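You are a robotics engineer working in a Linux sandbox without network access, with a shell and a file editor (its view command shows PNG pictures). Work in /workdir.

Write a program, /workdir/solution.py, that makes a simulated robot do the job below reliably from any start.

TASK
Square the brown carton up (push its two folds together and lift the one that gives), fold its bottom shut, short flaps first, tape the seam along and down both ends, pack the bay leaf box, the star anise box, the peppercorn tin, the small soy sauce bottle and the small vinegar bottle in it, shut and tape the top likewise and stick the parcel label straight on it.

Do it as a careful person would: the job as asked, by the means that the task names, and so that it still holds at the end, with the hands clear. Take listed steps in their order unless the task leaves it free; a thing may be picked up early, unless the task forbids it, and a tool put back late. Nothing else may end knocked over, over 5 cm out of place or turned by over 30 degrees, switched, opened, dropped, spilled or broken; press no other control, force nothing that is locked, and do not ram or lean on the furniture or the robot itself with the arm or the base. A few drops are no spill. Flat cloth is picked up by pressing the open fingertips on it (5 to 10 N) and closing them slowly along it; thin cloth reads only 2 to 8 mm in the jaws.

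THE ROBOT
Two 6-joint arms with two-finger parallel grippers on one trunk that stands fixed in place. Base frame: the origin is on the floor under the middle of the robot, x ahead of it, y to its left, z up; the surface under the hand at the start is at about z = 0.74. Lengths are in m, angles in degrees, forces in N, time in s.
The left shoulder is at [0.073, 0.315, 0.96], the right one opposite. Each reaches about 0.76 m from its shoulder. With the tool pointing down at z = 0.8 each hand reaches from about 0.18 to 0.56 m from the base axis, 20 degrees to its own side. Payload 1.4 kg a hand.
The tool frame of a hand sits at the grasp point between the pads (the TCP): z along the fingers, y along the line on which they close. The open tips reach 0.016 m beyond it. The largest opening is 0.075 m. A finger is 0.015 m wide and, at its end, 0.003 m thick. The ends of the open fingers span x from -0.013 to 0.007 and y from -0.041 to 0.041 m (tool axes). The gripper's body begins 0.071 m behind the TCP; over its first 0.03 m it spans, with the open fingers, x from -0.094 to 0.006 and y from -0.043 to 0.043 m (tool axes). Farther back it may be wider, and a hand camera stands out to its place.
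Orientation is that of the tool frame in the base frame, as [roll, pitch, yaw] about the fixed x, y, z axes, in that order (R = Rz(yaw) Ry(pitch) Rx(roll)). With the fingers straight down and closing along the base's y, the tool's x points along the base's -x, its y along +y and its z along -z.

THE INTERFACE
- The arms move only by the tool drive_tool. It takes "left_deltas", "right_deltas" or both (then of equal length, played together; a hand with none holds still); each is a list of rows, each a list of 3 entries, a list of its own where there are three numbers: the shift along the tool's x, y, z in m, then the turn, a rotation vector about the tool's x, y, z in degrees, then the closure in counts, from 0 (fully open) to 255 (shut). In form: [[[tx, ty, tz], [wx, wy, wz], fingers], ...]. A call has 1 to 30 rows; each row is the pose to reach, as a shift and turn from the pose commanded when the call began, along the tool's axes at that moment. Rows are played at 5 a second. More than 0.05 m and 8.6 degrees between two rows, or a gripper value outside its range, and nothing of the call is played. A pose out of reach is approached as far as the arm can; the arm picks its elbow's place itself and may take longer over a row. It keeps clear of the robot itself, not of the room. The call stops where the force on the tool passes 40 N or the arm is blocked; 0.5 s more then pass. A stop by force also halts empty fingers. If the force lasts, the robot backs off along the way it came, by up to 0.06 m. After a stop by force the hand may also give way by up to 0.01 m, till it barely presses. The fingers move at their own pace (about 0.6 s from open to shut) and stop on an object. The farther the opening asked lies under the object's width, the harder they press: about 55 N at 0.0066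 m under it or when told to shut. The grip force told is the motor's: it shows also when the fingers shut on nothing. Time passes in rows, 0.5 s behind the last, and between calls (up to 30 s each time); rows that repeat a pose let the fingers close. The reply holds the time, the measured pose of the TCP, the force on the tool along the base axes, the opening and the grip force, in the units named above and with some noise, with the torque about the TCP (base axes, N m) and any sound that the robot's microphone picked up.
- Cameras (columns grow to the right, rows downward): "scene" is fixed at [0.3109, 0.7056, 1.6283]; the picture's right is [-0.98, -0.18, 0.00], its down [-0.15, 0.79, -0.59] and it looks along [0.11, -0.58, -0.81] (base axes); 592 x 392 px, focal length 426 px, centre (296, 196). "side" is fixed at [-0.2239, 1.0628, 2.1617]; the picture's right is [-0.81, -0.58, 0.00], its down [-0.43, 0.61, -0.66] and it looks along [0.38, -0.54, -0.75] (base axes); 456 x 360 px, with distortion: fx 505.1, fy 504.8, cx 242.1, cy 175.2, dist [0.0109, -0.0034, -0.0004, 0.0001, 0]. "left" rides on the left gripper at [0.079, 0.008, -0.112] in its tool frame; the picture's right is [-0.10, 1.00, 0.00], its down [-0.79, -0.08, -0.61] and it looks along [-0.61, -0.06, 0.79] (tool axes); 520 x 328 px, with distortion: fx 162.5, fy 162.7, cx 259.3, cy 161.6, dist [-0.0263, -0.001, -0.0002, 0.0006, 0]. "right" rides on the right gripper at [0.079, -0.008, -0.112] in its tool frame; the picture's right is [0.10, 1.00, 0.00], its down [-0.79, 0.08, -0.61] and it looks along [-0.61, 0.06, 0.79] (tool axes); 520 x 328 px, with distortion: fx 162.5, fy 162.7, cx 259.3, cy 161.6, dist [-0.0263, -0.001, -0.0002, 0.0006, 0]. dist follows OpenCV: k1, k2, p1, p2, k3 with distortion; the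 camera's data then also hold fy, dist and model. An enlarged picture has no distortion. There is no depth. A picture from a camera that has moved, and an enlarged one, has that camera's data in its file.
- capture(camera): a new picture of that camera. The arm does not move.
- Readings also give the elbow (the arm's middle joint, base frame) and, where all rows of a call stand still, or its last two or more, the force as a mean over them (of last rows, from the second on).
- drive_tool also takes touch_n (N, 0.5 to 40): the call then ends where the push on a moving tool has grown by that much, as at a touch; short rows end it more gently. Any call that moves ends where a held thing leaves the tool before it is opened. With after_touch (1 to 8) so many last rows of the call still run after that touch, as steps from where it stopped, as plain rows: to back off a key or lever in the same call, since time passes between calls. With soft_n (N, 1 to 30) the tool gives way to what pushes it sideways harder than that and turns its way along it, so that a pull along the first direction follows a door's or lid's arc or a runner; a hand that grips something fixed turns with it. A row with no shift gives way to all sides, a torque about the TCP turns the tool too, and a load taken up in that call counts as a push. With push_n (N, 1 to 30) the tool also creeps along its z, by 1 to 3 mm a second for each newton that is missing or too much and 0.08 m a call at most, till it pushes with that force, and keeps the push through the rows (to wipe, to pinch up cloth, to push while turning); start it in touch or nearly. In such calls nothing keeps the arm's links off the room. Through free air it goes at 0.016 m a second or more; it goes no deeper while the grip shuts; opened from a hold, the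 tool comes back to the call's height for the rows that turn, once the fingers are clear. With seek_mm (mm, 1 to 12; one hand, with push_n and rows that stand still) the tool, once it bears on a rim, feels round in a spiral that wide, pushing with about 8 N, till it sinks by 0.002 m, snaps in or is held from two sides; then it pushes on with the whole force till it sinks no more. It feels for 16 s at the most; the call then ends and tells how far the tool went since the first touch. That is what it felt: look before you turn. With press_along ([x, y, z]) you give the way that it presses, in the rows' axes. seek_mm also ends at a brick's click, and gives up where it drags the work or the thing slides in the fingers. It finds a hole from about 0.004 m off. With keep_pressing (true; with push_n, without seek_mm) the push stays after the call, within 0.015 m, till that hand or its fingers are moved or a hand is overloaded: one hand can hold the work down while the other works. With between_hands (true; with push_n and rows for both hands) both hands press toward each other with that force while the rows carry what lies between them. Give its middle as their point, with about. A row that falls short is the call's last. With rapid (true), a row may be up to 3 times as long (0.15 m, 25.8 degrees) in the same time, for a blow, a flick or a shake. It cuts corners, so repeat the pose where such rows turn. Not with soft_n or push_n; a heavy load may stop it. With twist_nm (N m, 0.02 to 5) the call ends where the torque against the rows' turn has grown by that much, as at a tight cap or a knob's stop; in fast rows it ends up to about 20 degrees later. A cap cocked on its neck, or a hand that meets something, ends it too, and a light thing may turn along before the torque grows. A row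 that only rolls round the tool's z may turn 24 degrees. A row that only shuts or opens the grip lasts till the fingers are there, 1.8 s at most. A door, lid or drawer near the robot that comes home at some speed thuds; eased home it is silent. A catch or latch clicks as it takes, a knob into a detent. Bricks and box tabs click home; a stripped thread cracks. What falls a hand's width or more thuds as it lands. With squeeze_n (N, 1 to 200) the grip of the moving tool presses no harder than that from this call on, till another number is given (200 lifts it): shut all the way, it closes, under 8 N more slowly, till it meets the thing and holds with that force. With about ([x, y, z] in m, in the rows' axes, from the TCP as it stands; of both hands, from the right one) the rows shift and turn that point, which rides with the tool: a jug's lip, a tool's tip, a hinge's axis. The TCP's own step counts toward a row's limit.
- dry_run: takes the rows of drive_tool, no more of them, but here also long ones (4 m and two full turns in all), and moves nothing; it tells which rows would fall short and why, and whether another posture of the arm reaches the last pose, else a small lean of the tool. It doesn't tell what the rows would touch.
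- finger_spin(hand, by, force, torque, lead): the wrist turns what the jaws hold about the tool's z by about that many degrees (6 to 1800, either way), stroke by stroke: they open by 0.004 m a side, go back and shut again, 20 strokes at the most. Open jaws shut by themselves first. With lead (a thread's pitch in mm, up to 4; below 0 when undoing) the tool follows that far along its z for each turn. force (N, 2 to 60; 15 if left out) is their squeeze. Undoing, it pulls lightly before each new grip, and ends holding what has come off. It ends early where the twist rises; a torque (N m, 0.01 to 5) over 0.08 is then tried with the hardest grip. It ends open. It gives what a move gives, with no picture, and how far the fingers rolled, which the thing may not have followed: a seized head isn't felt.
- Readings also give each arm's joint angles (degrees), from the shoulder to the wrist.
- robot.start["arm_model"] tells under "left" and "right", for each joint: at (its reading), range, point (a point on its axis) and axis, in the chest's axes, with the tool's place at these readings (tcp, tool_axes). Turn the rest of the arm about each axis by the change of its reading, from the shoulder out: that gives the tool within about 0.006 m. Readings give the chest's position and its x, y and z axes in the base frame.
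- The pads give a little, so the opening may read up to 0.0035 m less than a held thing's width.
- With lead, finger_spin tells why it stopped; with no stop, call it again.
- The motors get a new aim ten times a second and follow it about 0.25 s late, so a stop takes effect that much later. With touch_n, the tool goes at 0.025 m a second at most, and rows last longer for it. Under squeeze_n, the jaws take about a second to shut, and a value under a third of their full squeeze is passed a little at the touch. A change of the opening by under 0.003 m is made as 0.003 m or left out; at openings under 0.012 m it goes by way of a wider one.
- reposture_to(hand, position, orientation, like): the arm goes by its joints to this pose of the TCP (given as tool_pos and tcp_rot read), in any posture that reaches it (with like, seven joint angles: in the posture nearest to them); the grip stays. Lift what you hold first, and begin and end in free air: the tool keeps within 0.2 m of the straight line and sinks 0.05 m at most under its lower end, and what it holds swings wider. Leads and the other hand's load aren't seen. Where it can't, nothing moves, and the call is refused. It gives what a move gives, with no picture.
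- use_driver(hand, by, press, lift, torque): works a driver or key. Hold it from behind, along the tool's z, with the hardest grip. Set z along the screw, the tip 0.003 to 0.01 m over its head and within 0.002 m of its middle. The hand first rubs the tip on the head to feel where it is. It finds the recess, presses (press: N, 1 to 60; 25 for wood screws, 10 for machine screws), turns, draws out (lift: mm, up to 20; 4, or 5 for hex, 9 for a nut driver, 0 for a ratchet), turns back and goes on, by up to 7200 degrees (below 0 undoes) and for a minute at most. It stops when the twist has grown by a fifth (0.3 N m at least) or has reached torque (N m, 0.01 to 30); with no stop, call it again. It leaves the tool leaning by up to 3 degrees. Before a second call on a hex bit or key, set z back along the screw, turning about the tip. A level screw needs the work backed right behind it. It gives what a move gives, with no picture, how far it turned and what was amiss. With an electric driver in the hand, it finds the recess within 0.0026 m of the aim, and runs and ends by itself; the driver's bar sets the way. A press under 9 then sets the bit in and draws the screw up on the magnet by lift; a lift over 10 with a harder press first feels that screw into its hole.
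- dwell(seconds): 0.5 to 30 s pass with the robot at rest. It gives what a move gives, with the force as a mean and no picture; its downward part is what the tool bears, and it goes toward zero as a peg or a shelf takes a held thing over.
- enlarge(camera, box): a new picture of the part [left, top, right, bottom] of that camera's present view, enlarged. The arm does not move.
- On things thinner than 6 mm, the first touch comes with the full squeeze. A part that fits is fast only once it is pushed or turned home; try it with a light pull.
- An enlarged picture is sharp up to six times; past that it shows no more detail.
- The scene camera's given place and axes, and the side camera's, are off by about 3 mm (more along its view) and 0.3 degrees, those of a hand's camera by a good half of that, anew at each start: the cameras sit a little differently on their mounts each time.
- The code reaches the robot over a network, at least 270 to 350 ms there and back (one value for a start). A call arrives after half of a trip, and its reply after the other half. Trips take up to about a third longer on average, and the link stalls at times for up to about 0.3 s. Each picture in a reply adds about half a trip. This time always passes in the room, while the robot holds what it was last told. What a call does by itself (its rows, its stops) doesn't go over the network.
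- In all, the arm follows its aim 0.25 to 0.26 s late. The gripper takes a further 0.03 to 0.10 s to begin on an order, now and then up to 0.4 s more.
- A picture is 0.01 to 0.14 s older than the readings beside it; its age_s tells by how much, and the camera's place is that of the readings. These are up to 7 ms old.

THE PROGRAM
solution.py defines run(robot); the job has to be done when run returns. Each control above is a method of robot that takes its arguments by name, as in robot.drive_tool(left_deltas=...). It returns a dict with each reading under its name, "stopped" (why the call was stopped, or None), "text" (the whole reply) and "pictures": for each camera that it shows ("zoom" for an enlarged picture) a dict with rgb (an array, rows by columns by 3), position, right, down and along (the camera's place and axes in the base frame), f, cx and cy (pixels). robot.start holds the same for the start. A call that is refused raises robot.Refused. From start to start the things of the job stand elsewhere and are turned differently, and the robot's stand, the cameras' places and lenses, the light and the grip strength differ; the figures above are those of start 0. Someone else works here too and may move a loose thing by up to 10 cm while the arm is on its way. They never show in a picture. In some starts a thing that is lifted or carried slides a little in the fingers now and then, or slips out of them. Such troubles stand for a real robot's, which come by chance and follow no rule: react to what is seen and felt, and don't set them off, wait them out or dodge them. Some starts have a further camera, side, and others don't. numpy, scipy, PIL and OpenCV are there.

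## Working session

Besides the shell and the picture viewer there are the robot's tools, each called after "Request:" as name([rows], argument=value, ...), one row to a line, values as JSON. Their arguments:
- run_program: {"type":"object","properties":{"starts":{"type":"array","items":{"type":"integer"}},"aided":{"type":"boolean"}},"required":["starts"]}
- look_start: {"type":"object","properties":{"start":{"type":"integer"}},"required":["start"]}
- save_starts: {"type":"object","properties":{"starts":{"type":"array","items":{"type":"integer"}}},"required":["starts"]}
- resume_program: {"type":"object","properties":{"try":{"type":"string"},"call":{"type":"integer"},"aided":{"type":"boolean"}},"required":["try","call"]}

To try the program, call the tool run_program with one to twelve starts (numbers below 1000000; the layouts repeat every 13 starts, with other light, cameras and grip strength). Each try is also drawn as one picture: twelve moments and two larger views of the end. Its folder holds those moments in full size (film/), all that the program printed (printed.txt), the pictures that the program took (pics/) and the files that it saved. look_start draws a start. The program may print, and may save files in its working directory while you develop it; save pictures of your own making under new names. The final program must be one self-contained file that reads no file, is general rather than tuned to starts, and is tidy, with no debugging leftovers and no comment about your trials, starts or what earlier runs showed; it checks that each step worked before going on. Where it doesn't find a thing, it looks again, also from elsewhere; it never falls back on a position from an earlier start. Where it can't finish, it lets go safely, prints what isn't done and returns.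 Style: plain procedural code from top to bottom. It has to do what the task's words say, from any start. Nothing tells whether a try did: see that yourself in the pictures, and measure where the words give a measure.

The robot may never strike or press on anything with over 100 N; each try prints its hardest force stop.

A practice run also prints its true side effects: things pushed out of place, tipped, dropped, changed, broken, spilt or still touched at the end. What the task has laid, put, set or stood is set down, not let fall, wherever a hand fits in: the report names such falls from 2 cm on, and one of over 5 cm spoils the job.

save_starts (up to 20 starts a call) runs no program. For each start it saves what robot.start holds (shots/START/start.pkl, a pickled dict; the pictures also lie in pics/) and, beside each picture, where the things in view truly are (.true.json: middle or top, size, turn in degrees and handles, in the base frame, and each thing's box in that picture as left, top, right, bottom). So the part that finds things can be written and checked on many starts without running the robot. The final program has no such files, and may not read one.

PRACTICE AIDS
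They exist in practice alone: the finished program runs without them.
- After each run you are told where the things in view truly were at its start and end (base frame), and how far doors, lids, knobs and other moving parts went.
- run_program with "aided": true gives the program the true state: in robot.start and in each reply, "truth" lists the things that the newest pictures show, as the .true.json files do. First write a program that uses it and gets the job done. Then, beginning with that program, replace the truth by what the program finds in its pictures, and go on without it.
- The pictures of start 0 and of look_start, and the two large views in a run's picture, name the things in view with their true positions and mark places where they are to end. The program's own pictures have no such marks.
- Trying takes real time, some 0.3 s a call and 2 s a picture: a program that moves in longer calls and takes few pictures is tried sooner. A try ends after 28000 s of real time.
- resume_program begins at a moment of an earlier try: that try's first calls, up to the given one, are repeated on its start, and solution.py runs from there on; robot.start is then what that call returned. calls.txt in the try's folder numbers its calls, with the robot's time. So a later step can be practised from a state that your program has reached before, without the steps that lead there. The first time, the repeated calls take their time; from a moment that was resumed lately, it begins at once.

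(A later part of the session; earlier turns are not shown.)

```bash
cd /workdir; cat new/d_see.py new/e_things.py
```

```text
# ---------------------------------------------------------------- pictures

LENS = np.array([0.079, 0.0, -0.112])


def about(point, six):
    return pose(point) @ nudge(six) @ pose(-point)


def camera_pose(picture):
    """Where the camera truly was: its given pose, put right by what is known of the arm or the stand."""
    camera, given = picture["camera"], picture["given"]
    if camera not in HANDS:
        return S["stands"][camera] @ given
    return truly(camera, picture["read"]) @ ARM[camera]["mount"] @ inv(picture["read"]) @ given


def robot_balls():
    balls = []
    for hand in HANDS:
        T = here(hand)
        q, _, links = postures(ARM[hand], T[None])
        points = forward(ARM[hand], q[0])[1]
        balls += [carried(T, hand_balls(width(hand))), np.column_stack([links[0], LINK_RADII]), beads(points[0], points[1], 0.06), beads(points[1], points[2], 0.045)]
    return np.vstack(balls)


def develop(camera, given, read, balls):
    """A picture without distortion, with its camera's true pose and, for each pixel, how far one sees before the robot is in the way."""
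    rgb, f, cx, cy = np.ascontiguousarray(given["rgb"]), given["f"], given["cx"], given["cy"]
    valid = np.ones(rgb.shape[:2], np.uint8)
    if given.get("dist") is not None:
        lens = np.array([[f, 0, cx], [0, given["fy"], cy], [0, 0, 1]])
        cx, cy, size = cx + 20, cy + 10, (rgb.shape[1] + 40, rgb.shape[0] + 20)
        maps = cv2.initUndistortRectifyMap(lens, np.array(given["dist"], float), None, np.array([[f, 0, cx], [0, f, cy], [0, 0, 1]]), size, cv2.CV_32FC1)
        rgb, valid = cv2.remap(rgb, *maps, cv2.INTER_CUBIC, borderMode=cv2.BORDER_REPLICATE), cv2.remap(valid, *maps, cv2.INTER_NEAREST)
    axes = Rot.from_matrix(np.column_stack([given["right"], given["down"], given["along"]])).as_matrix()
    picture = dict(camera=camera, rgb=rgb, f=f, centre=np.array([cx, cy]), given=pose(given["position"], axes), read=read)
    picture["T"] = camera_pose(picture)
    h, w = valid.shape
    ways = rays(picture, np.stack(np.meshgrid(np.arange(0, w, 3) + 1, np.arange(0, h, 3) + 1), -1)).astype(np.float32)
    sight = np.full(ways.shape[:2], 9.0, np.float32)
    for ball in balls:
        to = (ball[:3] - picture["T"][:3, 3]).astype(np.float32)
        if to @ to > (ball[3] + 0.03) ** 2:
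            along = ways @ to
            hit = (along > 0) & (to @ to - along ** 2 < (ball[3] + 0.004) ** 2)
            sight[hit] = np.minimum(sight[hit], along[hit])
    sight = cv2.erode(sight, np.ones((3, 3), np.uint8)).repeat(3, 0).repeat(3, 1)[:h, :w]
    picture["sight"] = sight * cv2.erode(valid, np.ones((5, 5), np.uint8), borderValue=0)
    return picture


def look(camera, middle=None, radius=0.2):
    """A new picture; a fixed camera is enlarged on a place if one is given."""
    if middle is None or camera in HANDS:
        reply = S["robot"].capture(camera=camera)
        given = reply["pictures"][camera]
    else:
        whole = S["whole"][camera]
        uv, distance = project(whole, middle)
        size = np.array(whole["size"], float)
        half = size / 2 * min(2 * whole["f"] * radius / distance / size[1], 0.99)
        uv = np.clip(uv - whole["shift"], half, size - half)
        reply = S["robot"].enlarge(camera=camera, box=[round(v) for v in np.r_[uv - half, uv + half]])
        given = reply["pictures"]["zoom"]
    picture = develop(camera, given, read_pose(camera) if camera in HANDS else None, robot_balls())
    after_look(reply, picture)  #dbg
    return picture


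def project(picture, points):
    """Pixels and distances of points."""
    d = (np.asarray(points) - picture["T"][:3, 3]) @ picture["T"][:3, :3]
    return picture["centre"] + picture["f"] * d[..., :2] / np.maximum(d[..., 2:], 1e-3), np.linalg.norm(d, axis=-1)


def rays(picture, uv):
    xy = (np.asarray(uv) - picture["centre"]) / picture["f"]
    return unit(np.concatenate([xy, np.ones_like(xy[..., :1])], -1)) @ picture["T"][:3, :3].T


def on_level(picture, uv, z):
    way, eye = rays(picture, uv), picture["T"][:3, 3]
    return eye + way * (z - eye[2]) / np.minimum(way[..., 2:], -1e-3)


def sample(image, uv, how=cv2.INTER_LINEAR):
    """An image's values at pixels; zero outside it."""
    flat = np.clip(uv.reshape(-1, 2), -9, 9999).astype(np.float32)
    padded = np.concatenate([flat, np.zeros((-len(flat) % 256 or 256, 2), np.float32)]).reshape(-1, 256, 2)
    return cv2.remap(image, padded, None, how).reshape((-1,) + image.shape[2:])[:len(flat)].reshape(uv.shape[:-1] + image.shape[2:])


def in_sight(picture, points):
    uv, distance = project(picture, points)
    return sample(picture["sight"], uv, cv2.INTER_NEAREST) > distance + 0.01


# ---------------------------------------------------------------- measuring the arms

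SURVEY = [(14, 20, 89, 62, 118, 101), (-23, 34, 94, 73, 54, 70), (-21, 22, 112, 14, 24, 41), (-23, 49, 73, 75, 22, 6),
          (42, -28, 91, 67, 107, -12), (33, 5, 131, 11, 145, -26), (38, 8, 135, 15, 153, -77), (28, 13, 101, 56, 86, -89)]
VIEWS = [aim([0, 0, -1], X)] + [aim([a, b, -0.3], -UP) for a, b in ((1, 0), (0, 1), (0, -1), (-1, 0))]
ARM_DOUBT = [0.008] * 3 + [0.05] * 3 + [0.005] * 3 + [0.007, 0.02, 0.007] + [0.0025] * 3 + [0.004] * 3
STAND_DOUBT = [0.0035] * 3 + [0.005] * 3


def landmarks(picture):
    """Directions (in the camera's axes) and descriptions of the marks in a picture, found in views that are square to the room."""
    sift = cv2.SIFT_create(contrastThreshold=0.012, edgeThreshold=12)
    grey, free = cv2.cvtColor(picture["rgb"], cv2.COLOR_RGB2GRAY), (picture["sight"] > 5).astype(np.uint8)
    f = 260 if picture["camera"] in HANDS else 330
    n = int(1.1 * f)
    grid = np.stack([*np.meshgrid(np.arange(-n, n) / f, np.arange(-n, n) / f), np.ones((2 * n, 2 * n))], -1)
    ways, looks = [], []
    for view in VIEWS:
        uv = project(picture, picture["T"][:3, 3] + grid @ view.T)[0]
        mask = cv2.erode(sample(free, uv, cv2.INTER_NEAREST), np.ones((9, 9), np.uint8))
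        if mask.mean() < 0.03:
            continue
        image = sample(grey, uv, cv2.INTER_CUBIC)
        found = sorted(sift.detect(image, mask), key=lambda mark: -mark.response)[:500]
        marks = [cv2.KeyPoint(*at, size, 0, 0, octave) for at, size, octave in {(m.pt, m.size, m.octave) for m in found if m.size > 2.2}]
        if marks:
            marks, described = sift.compute(image, marks)
            at = (np.array([mark.pt for mark in marks]) - n) / f
            ways.append(unit(np.column_stack([at, np.ones(len(at))])) @ view.T @ picture["T"][:3, :3])
            looks.append(np.sqrt(described / described.sum(1, keepdims=True)))
    return np.vstack(ways), np.vstack(looks)


def skew(a, b, base):
    """By what angle two lines of sight, from the two ends of a base, miss each other."""
    na, nb = np.cross(base, a), np.cross(base, b)
    return (na * b).sum(-1) / np.sqrt((na ** 2).sum(-1) + (nb ** 2).sum(-1) + 1e-12)


def same_marks(pictures):
    """Rows of (one picture, another, the direction of a mark in the one, its direction in the other)."""
    marks, rows = [landmarks(picture) for picture in pictures], []
    for i, j in itertools.combinations(range(len(pictures)), 2):
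        (a, looks_a), (b, looks_b), A, B = marks[i], marks[j], pictures[i]["T"], pictures[j]["T"]
        base = B[:3, 3] - A[:3, 3]
        if np.linalg.norm(base) > 0.04:
            alike = looks_a @ looks_b.T
            k = alike.argmax(1)
            second = np.where(b[k] @ b.T > 0.9997, 0, alike).max(1)
            good = (alike.argmax(0)[k] == np.arange(len(a))) & (1 - alike.max(1) < 0.56 * (1 - second))
            good &= np.abs(skew(a @ A[:3, :3].T, b[k] @ B[:3, :3].T, base)) < 0.11
            if good.sum() >= 5:
                rows += [(i, j, *a[n], *b[k[n]]) for n in np.flatnonzero(good)]
    return np.array(rows).reshape(-1, 8)


def set_flaws(flaws):
    for hand, own in zip(HANDS, flaws[:36].reshape(2, 3, 6)):
        ARM[hand].update(off=np.degrees(own[0]), seat=about(READ[hand]["point"][0], own[1]), mount=about(LENS, own[2]))
    for (camera, whole), own in zip(S["whole"].items(), flaws[36:].reshape(-1, 6)):
        S["stands"][camera] = about(whole["given"][:3, 3], own)


def tip_height(T):
    return apply(T, [[-0.013, 0, 0.016], [0.007, 0, 0.016]])[:, 2].min()


def solve_flaws(pictures, rows, touches=()):
    """Finds the joints' offsets and the seats of arms and cameras under which all the pictures agree; returns how many marks bear them out.

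    Touches are (hand, pose as read, height of what the fingertips rested on)."""
    first, second = rows[:, :2].astype(int).T
    doubt = np.array(ARM_DOUBT * 2 + STAND_DOUBT * len(S["whole"]))

    def misses(flaws):
        set_flaws(flaws)
        T = np.array([camera_pose(picture) for picture in pictures])
        A, B = T[first], T[second]
        return np.r_[skew(np.einsum("nij,nj->ni", A[:, :3, :3], rows[:, 2:5]), np.einsum("nij,nj->ni", B[:, :3, :3], rows[:, 5:]), B[:, :3, 3] - A[:, :3, 3]),
                     [tip_height(truly(hand, read)) - height for hand, read, height in touches]]

    flaws, pair = np.zeros(len(doubt)), first * len(pictures) + second
    for scale in (0.06, 0.04, 0.02, 0.012, 0.008, 0.005, 0.004, 0.004, 0.004):
        miss = misses(flaws)
        slopes = np.column_stack([(misses(flaws + step) - miss) / 1e-5 for step in 1e-5 * np.eye(len(flaws))])
        weight = 1 / (1 + (miss[:len(rows)] / scale) ** 2) ** 2
        weight = np.r_[weight / scale ** 2 / (1 + np.bincount(pair, weight)[pair] / 15), [0.001 ** -2] * len(touches)]
        flaws = flaws - np.linalg.solve(slopes.T @ (slopes * weight[:, None]) + np.diag(doubt ** -2), slopes.T @ (weight * miss) + flaws / doubt ** 2)
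    good = np.abs(misses(flaws)) < 0.006
    for picture in pictures:
        picture["T"] = camera_pose(picture)
    log("flaws", len(rows), good.sum(), np.degrees(flaws[:6]).round(1), np.degrees(flaws[18:24]).round(1), (misses(flaws)[len(rows):] * 1000).round(1))  #dbg
    return good.sum()


def open_cameras():
    S.update(stands={}, whole={})
    for camera, given in S["robot"].start["pictures"].items():
        if camera not in HANDS:
            S["stands"][camera] = pose()
            whole = develop(camera, given, None, robot_balls())
            S["whole"][camera] = dict(whole, size=given["rgb"].shape[1::-1], shift=whole["centre"] - [given["cx"], given["cy"]])


def measure_arms():
    """Looks round with both hands, high over the table, and learns where the arms truly are; returns the pictures and their marks."""
    high = [block(pose(), [0.2, -1, 0.6], [1.2, 1, 0.85]), block(pose(), [0.58, -0.35, 0.6], [1.2, 0.45, 1.06])]
    for hand in ("right", "left"):
        travel(hand, rest_pose(hand), high)
    pictures = list(S["whole"].values())
    for shift in (0, 7):
        for q in SURVEY:
            ends = {hand: forward(ARM[hand], np.add(q, [shift, -shift, 0, 0, 0, shift]))[0] for hand in HANDS}
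            play({hand: way_to(hand, ends[hand], high + [block(pose(), [-0.3, 0, 0.6], [1, -SIDE[hand], 1.6])]) for hand in HANDS})
            pictures += [look(hand) for hand in HANDS]
        rows = same_marks(pictures)
        if solve_flaws(pictures, rows) > 500:
            return pictures, rows
    raise Trouble("the pictures do not show where the arms are")


# ---------------------------------------------------------------- finding the coloured things

def patch(colour, middle, u, v, step=0.005):
    """Probes (place, normal, area, colour) on a rectangle with half sides u and v; it faces along u x v."""
    a, b = (np.linspace(-1, 1, 2 * max(2, round(2 * np.linalg.norm(w) / step)) + 1)[1::2] for w in (u, v))
    places = (middle + a[:, None, None] * u + b[:, None] * v).reshape(-1, 3)
    normal = np.cross(u, v)
    return np.column_stack([places, np.tile([*unit(normal), 4 * np.linalg.norm(normal) / len(places), COLOURS.index(colour)], (len(places), 1))])


def brick(colour, low, high, faces="xXyYZ", step=0.005):
    middle, half = (np.array(high) + low) / 2, np.diag(np.subtract(high, low)) / 2
    parts = []
    for face in faces:
        k, sign = "xyz".index(face.lower()), 1 if face.isupper() else -1
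        parts.append(patch(colour, middle + sign * half[k], sign * half[(k + 1) % 3], half[(k + 2) % 3], step))
    return np.vstack(parts)


def frame_of(colour, low, high, wide, z=0.0):
    """Probes on a flat band round a rectangle."""
    (x0, y0), (x1, y1) = low, high
    sides = [(x0 - wide, y0, x0, y1), (x1, y0, x1 + wide, y1), (x0, y0 - wide, x1, y0), (x0, y1, x1, y1 + wide)]
    return np.vstack([brick(colour, [a, b, z - 0.001], [c, d, z], "Z", 0.008) for a, b, c, d in sides])


def turned(profile, middle=NONE, step=0.004):
    """Probes on a turned shape; its profile is a list of (colour, radius, height, next radius, next height), going up and in."""
    rows = []
    for colour, r0, z0, r1, z1 in profile:
        length = math.hypot(r1 - r0, z1 - z0)
        rings = max(1, round(length / step))
        for s in (np.arange(rings) + 0.5) / rings:
            r, z = r0 + s * (r1 - r0), z0 + s * (z1 - z0)
            n = max(5, round(2 * math.pi * r / step))
            for a in (np.arange(n) + s * rings) * 360 / n:
                out = np.array([cos(a), sin(a), 0])
                rows.append([*(middle + r * out + z * UP), *((out * (z1 - z0) + UP * (r0 - r1)) / length), 2 * math.pi * r / n * length / rings, COLOURS.index(colour)])
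    return np.array(rows)


def spice_box(colour, size):
    x, y, z = np.array(size) / 2
    return np.vstack([brick(colour, [-x, -y, -z], [x, y, z], "xXyYz"), brick(colour, [-x, y / 2, 0], [x, y, z], "Z"), brick("bright", [-x, -y, 0], [x, y / 2, z], "Z")])


def weighed(probes, factor):
    return probes * [1, 1, 1, 1, 1, 1, factor, 1]


def bottle(cap, contents):
    body = [("white", 0.022, 0.005, 0.022, 0.039), (cap, 0.022, 0.039, 0.022, 0.046), (contents, 0.022, 0.047, 0.02, 0.058), (contents, 0.02, 0.058, 0.0135, 0.066)]
    return np.vstack([turned(body, -0.0405 * UP), weighed(turned([(cap, 0.0125, 0.067, 0.0125, 0.081), (cap, 0.0125, 0.081, 0, 0.081)], -0.0405 * UP, 0.003), 4)])


COLOURS = ["bright", "white", "green", "blue", "red", "orange", "roll", "purple", "dark", "wood", "table", "other"]
GOODS = {
    "bay leaf box": dict(size=np.array([0.048, 0.085, 0.032]), round=False, probes=spice_box("green", [0.048, 0.085, 0.032])),
    "star anise box": dict(size=np.array([0.045, 0.065, 0.04]), round=False, probes=spice_box("orange", [0.045, 0.065, 0.04])),
    "peppercorn tin": dict(size=np.array([0.05, 0.05, 0.056]), round=True, probes=turned(
        [("white", 0.024, 0.004, 0.024, 0.036), ("dark", 0.024, 0.038, 0.024, 0.043), ("white", 0.025, 0.045, 0.025, 0.056), ("white", 0.025, 0.056, 0, 0.056),
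         ("other", 0.035, 0.064, 0.029, 0.056)], -0.028 * UP)),
    "small soy sauce bottle": dict(size=np.array([0.044, 0.044, 0.081]), round=True, probes=bottle("green", "dark")),
    "small vinegar bottle": dict(size=np.array([0.044, 0.044, 0.081]), round=True, probes=bottle("blue", "wood"))}
HUB = np.array([0.039, 0.01, 0.0])
GUN_PROBES = np.vstack([brick("red", [-0.1535, -0.028, -0.018], [-0.03, -0.006, 0.018], "xyYZ", 0.006),
                        turned([("red", 0.037, 0.028, 0, 0.028), ("roll", 0.053, -0.022, 0.053, 0.025), ("roll", 0.053, 0.025, 0.04, 0.025)], HUB, 0.006)])
LABEL_PROBES = brick("bright", [-0.038, -0.057, -0.001], [0.038, 0.057, 0], "Z")
FEEDER_PROBES = np.vstack([brick("dark", [-0.058, -0.026, -0.075], [0.058, 0.082, 0], "xXY", 0.012), brick("dark", [-0.058, 0.059, -0.01], [0.058, 0.082, 0], "Z"),
                           brick("dark", [-0.058, -0.026, -0.01], [-0.04, 0.059, 0], "Z"), brick("dark", [0.04, -0.026, -0.01], [0.058, 0.059, 0], "Z")])
TRAY_PROBES = np.vstack([frame_of("purple", [-0.08, -0.14], [0.08, 0.14], 0.013), frame_of("wood", [-0.1, -0.16], [0.1, 0.16], 0.008)])
BOARD = pose(NONE, aim([-sin(60), 0, cos(60)], UP))
BOARD_PROBES = np.vstack([frame_of("white", [-0.2, 0.012], [0.2, 0.293], 0.012), frame_of("other", [-0.212, 0], [0.212, 0.305], 0.02),
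                          weighed(brick("white", [-0.2, 0, -0.001], [0.2, 0.3, 0], "Z", 0.02), 0.3)])
TABLE_GRID = np.stack([*np.meshgrid(np.arange(0.3, 0.75, 0.01), np.arange(-0.6, 0.65, 0.01))], -1).reshape(-1, 2)


def ramp(value, none, full):
    return np.clip((value - none) / (full - none), 0, 1)


def colours(picture):
    """For each of the colours a map from -1 (not this colour) to 1; the table's wood is the standard for hue and brightness."""
    if "colours" not in picture:
        logs = np.log(cv2.GaussianBlur(picture["rgb"].astype(np.float32), (0, 0), 0.7) + 8)
        hues = np.dstack([logs[..., 0] - logs[..., 1], logs[..., 2] - logs[..., 1], logs.mean(2)])
        spots = np.column_stack([TABLE_GRID, np.full(len(TABLE_GRID), TABLE)])
        wood = sample(hues, project(picture, spots[in_sight(picture, spots)])[0])
        wood = wood[(np.abs(wood[:, 0] - 0.28) < 0.17) & (np.abs(wood[:, 1] + 0.39) < 0.17)]
        known = S.setdefault("wood", {})
        if len(wood) > 150:
            known[picture["camera"]] = np.r_[np.median(wood[:, :2], 0), np.percentile(wood[:, 2], 60)]
        a, b, light = (hues - known.get(picture["camera"], [0.27, -0.39, 4.8])).astype(np.float32).transpose(2, 0, 1)
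        grey = ramp(np.hypot(a + 0.18, b - 0.29), 0.25, 0.14)
        maps = dict(
            bright=ramp(light, -0.1, 0.2) * ramp(b - a, 0.12, 0.25), white=grey * ramp(light, -0.85, -0.5),
            green=ramp(a, -0.25, -0.38) * ramp(b + a, 0.05, -0.1), blue=ramp(b, 0.42, 0.55) * ramp(a, -0.15, -0.28),
            red=ramp(a, 0.15, 0.3) * ramp(a + b, 0.25, 0.45) * ramp(b - a, 0.15, 0), orange=ramp(a, 0.08, 0.2) * ramp(b, 0.25, 0.1),
            roll=ramp(a - b, 0.2, 0.45), purple=ramp(b, 0.38, 0.52) * ramp(a, -0.2, -0.08),
            dark=ramp(light, -0.1, -0.35) * ramp(b, 0, 0.12) * ramp(b, 0.58, 0.45), wood=ramp(np.hypot(a, b), 0.26, 0.14))
        maps["table"] = maps["wood"] * ramp(light, -0.65, -0.4)
        maps["other"] = 1 - maps["white"] * ramp(light, -0.3, 0)
        picture["colours"] = np.vstack([2 * maps[name] - 1 for name in COLOURS]).astype(np.float32)
    return picture["colours"]


def fineness(picture, place):
    """How much a picture counts for something at this place, by its pixels to the millimetre."""
    return min(picture["f"] / project(picture, place)[1] / 1000, 1.2) ** 2


def colour_match(picture, probes, T):
    """How well a picture agrees with a thing's probes at each of many poses, from -1 to 1; what is hidden counts as 0."""
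    turn = T[:, :3, :3].transpose(0, 2, 1)
    places = T[:, None, :3, 3] + probes[:, :3] @ turn
    uv, distance = project(picture, places)
    facing = ((probes[:, 3:6] @ turn) * (picture["T"][:3, 3] - places)).sum(-1) / distance
    weight = probes[:, 6] * np.maximum(facing - 0.1, 0)
    seen = sample(picture["sight"], uv, cv2.INTER_NEAREST) > distance + 0.01
    uv[..., 1] += probes[:, 7] * len(picture["rgb"])
    return (weight * seen * sample(colours(picture), uv)).sum(1) / (weight.sum(1) + 0.03 * probes[:, 6].sum())


def best_of(score, guess, spread, rounds=7, n=150):
    """Improves a guess of some numbers by trying many near it; returns them with their score."""
    dice, guess, cover = np.random.default_rng(0), np.array(guess, float), np.diag(np.square(spread))
    for _ in range(rounds):
        tries = dice.multivariate_normal(guess, cover, n)
        tries[0] = guess
        good = tries[np.argsort(-score(tries))[:n // 8]]
        guess, cover = good.mean(0), 0.25 * cover + np.cov(good.T)
    return guess, score(guess[None])[0]


def flat_poses(numbers, z):
    return pose(np.column_stack([numbers[:, :2], np.full(len(numbers), z)]), rot(UP, numbers[:, 2]))


def lattice(low, high, step, yaws):
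    return np.stack(np.meshgrid(np.arange(low[0], high[0], step), np.arange(low[1], high[1], step), yaws), -1).reshape(-1, 3)


def peaks(numbers, scores, count, gap):
    """The best few of many poses that are not beside one another."""
    picks, scores = [], scores.copy()
    for _ in range(count):
        picks.append(numbers[scores.argmax()])
        scores[np.linalg.norm((numbers - picks[-1])[:, :3] * [1, 1, 0.0008], axis=1) < gap] = -9
    return picks


def find(pictures, probes, z, low, high, yaws, step=0.012, rest=np.eye(4)):
    """The pose (x, y and yaw within bounds) at which a thing best fits the pictures, and how well it fits the best of them."""
    few, numbers = probes[np.random.default_rng(0).choice(len(probes), 100, p=probes[:, 6] / probes[:, 6].sum())], lattice(low, high, step, yaws)
    few[:, 6] = 1
    places = np.column_stack([numbers[::37, :2], np.full(len(numbers[::37]), z)])
    pictures = sorted(pictures, key=lambda picture: -in_sight(picture, places).mean() * fineness(picture, places.mean(0)) ** 0.5)[:8]
    rough = sum(np.concatenate([colour_match(picture, few, T @ rest) for T in np.array_split(flat_poses(numbers, z), 1 + len(numbers) // 4000)]) for picture in pictures)
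    results = []
    for start in peaks(numbers, rough, 3, 2 * step):
        weights = np.array([fineness(picture, [*start[:2], z]) for picture in pictures])
        used = np.argsort(-weights * [max(colour_match(picture, probes, flat_poses(start[None], z) @ rest)[0] + 0.3, 0.01) for picture in pictures])[:4]

        def score(tries):
            return sum(weights[k] * colour_match(pictures[k], probes[::1 + len(probes) // 500], flat_poses(tries, z) @ rest) for k in used) / weights[used].sum()

        results.append(best_of(score, start, [0.6 * step, 0.6 * step, 8 if len(yaws) > 1 else 0.01]))
    numbers = max(results, key=lambda result: result[1])[0]
    T = flat_poses(numbers[None], z) @ rest
    return T[0], max(colour_match(picture, probes, T)[0] for picture in pictures)


# ---------------------------------------------------------------- the table and the flat carton, seen from above

CELL, CORNER = 0.002, np.array([0.1, -0.9])
CELLS = CORNER + CELL * np.stack(np.meshgrid(np.arange(340), np.arange(720), indexing="ij"), -1)


def from_above(pictures, z, values):
    """The mean, over the pictures that see each cell of a level, of values(picture, the cells' pixels, which of them are seen); and its weight."""
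    places, total, weights = np.dstack([CELLS, np.full(CELLS.shape[:2], z)]), 0, 0
    for picture in pictures:
        uv, distance = project(picture, places)
        seen = (sample(picture["sight"], uv, cv2.INTER_NEAREST) > distance + 0.01).astype(np.float32)
        weight = seen * np.minimum(picture["f"] * (picture["T"][2, 3] - z) / distance ** 2 / 600, 1) ** 2
        total, weights = total + weight * values(picture, uv, seen), weights + weight
    return (total / (weights + 0.01)).astype(np.float32), weights


def table_edges(pictures):
    """The x of the table's near edge and the y of its right edge."""
    bare = from_above(pictures, TABLE, lambda picture, uv, seen: sample(colours(picture), uv + [0, COLOURS.index("table") * len(picture["rgb"])]))[0]
    x, y = CELLS[:, 0, 0], CELLS[0, :, 1]
    near = x[np.cumsum(np.percentile(bare[:, np.abs(y) < 0.45], 60, axis=1) - 0.3).argmin()]
    return near, y[np.cumsum(np.percentile(bare[(x > near + 0.02) & (x < near + 0.45)], 85, axis=0) - 0.3).argmin()]


def dark_lines(picture, uv, seen):
    light = seen * np.log(sample(picture["rgb"][..., 0].astype(np.float32), uv) + 8)
    wide, narrow = (cv2.GaussianBlur(light, (0, 0), size) / (cv2.GaussianBlur(seen, (0, 0), size) + 1e-4) for size in (4, 0.8))
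    return np.clip(wide - narrow, -0.15, 0.15)


def find_flat(pictures):
    """The flat carton by its two slots and three creases: a frame under the middle of its lower long wall, and how clearly it shows."""
    lines = from_above(pictures, TABLE + 0.01, dark_lines)[0]
    slots = np.vstack([np.linspace([s * 0.055, -0.04, 0], [s * 0.122, -0.04, 0], 10) for s in (-1, 1)])
    creases = np.vstack([np.linspace([x, 0.1, 0], [x, -0.25, 0], 18) for x in (-HALF[2], HALF[2])] + [np.linspace([-0.04, -0.04, 0], [0.04, -0.04, 0], 6)])
    plain = np.array([[x, y, 0] for x in (-0.1, -0.025, 0.025, 0.1) for y in (0.08, 0.03, -0.02, -0.06, -0.12, -0.17, -0.22)])

    def score(tries):
        T = flat_poses(tries, 0)
        slot, crease, rest = (sample(lines, ((T[:, None, :2, 3] + P @ T[:, :2, :3].transpose(0, 2, 1) - CORNER) / CELL)[..., ::-1]) for P in (slots, creases, plain))
        return (slot.mean(1) + 2 * np.minimum(crease, 0.04).mean(1) - 2 * np.abs(rest).mean(1)) / 0.2

    tries = lattice((0.3, -0.15), (0.62, 0.35), 0.005, np.arange(-24, 25, 3))
    starts = peaks(tries, np.concatenate([score(part) for part in np.array_split(tries, 20)]), 3, 0.02)
    numbers, clearness = max((best_of(score, start, [0.004, 0.004, 2]) for start in starts), key=lambda result: result[1])
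    return flat_poses(numbers[None], TABLE)[0], clearness
```

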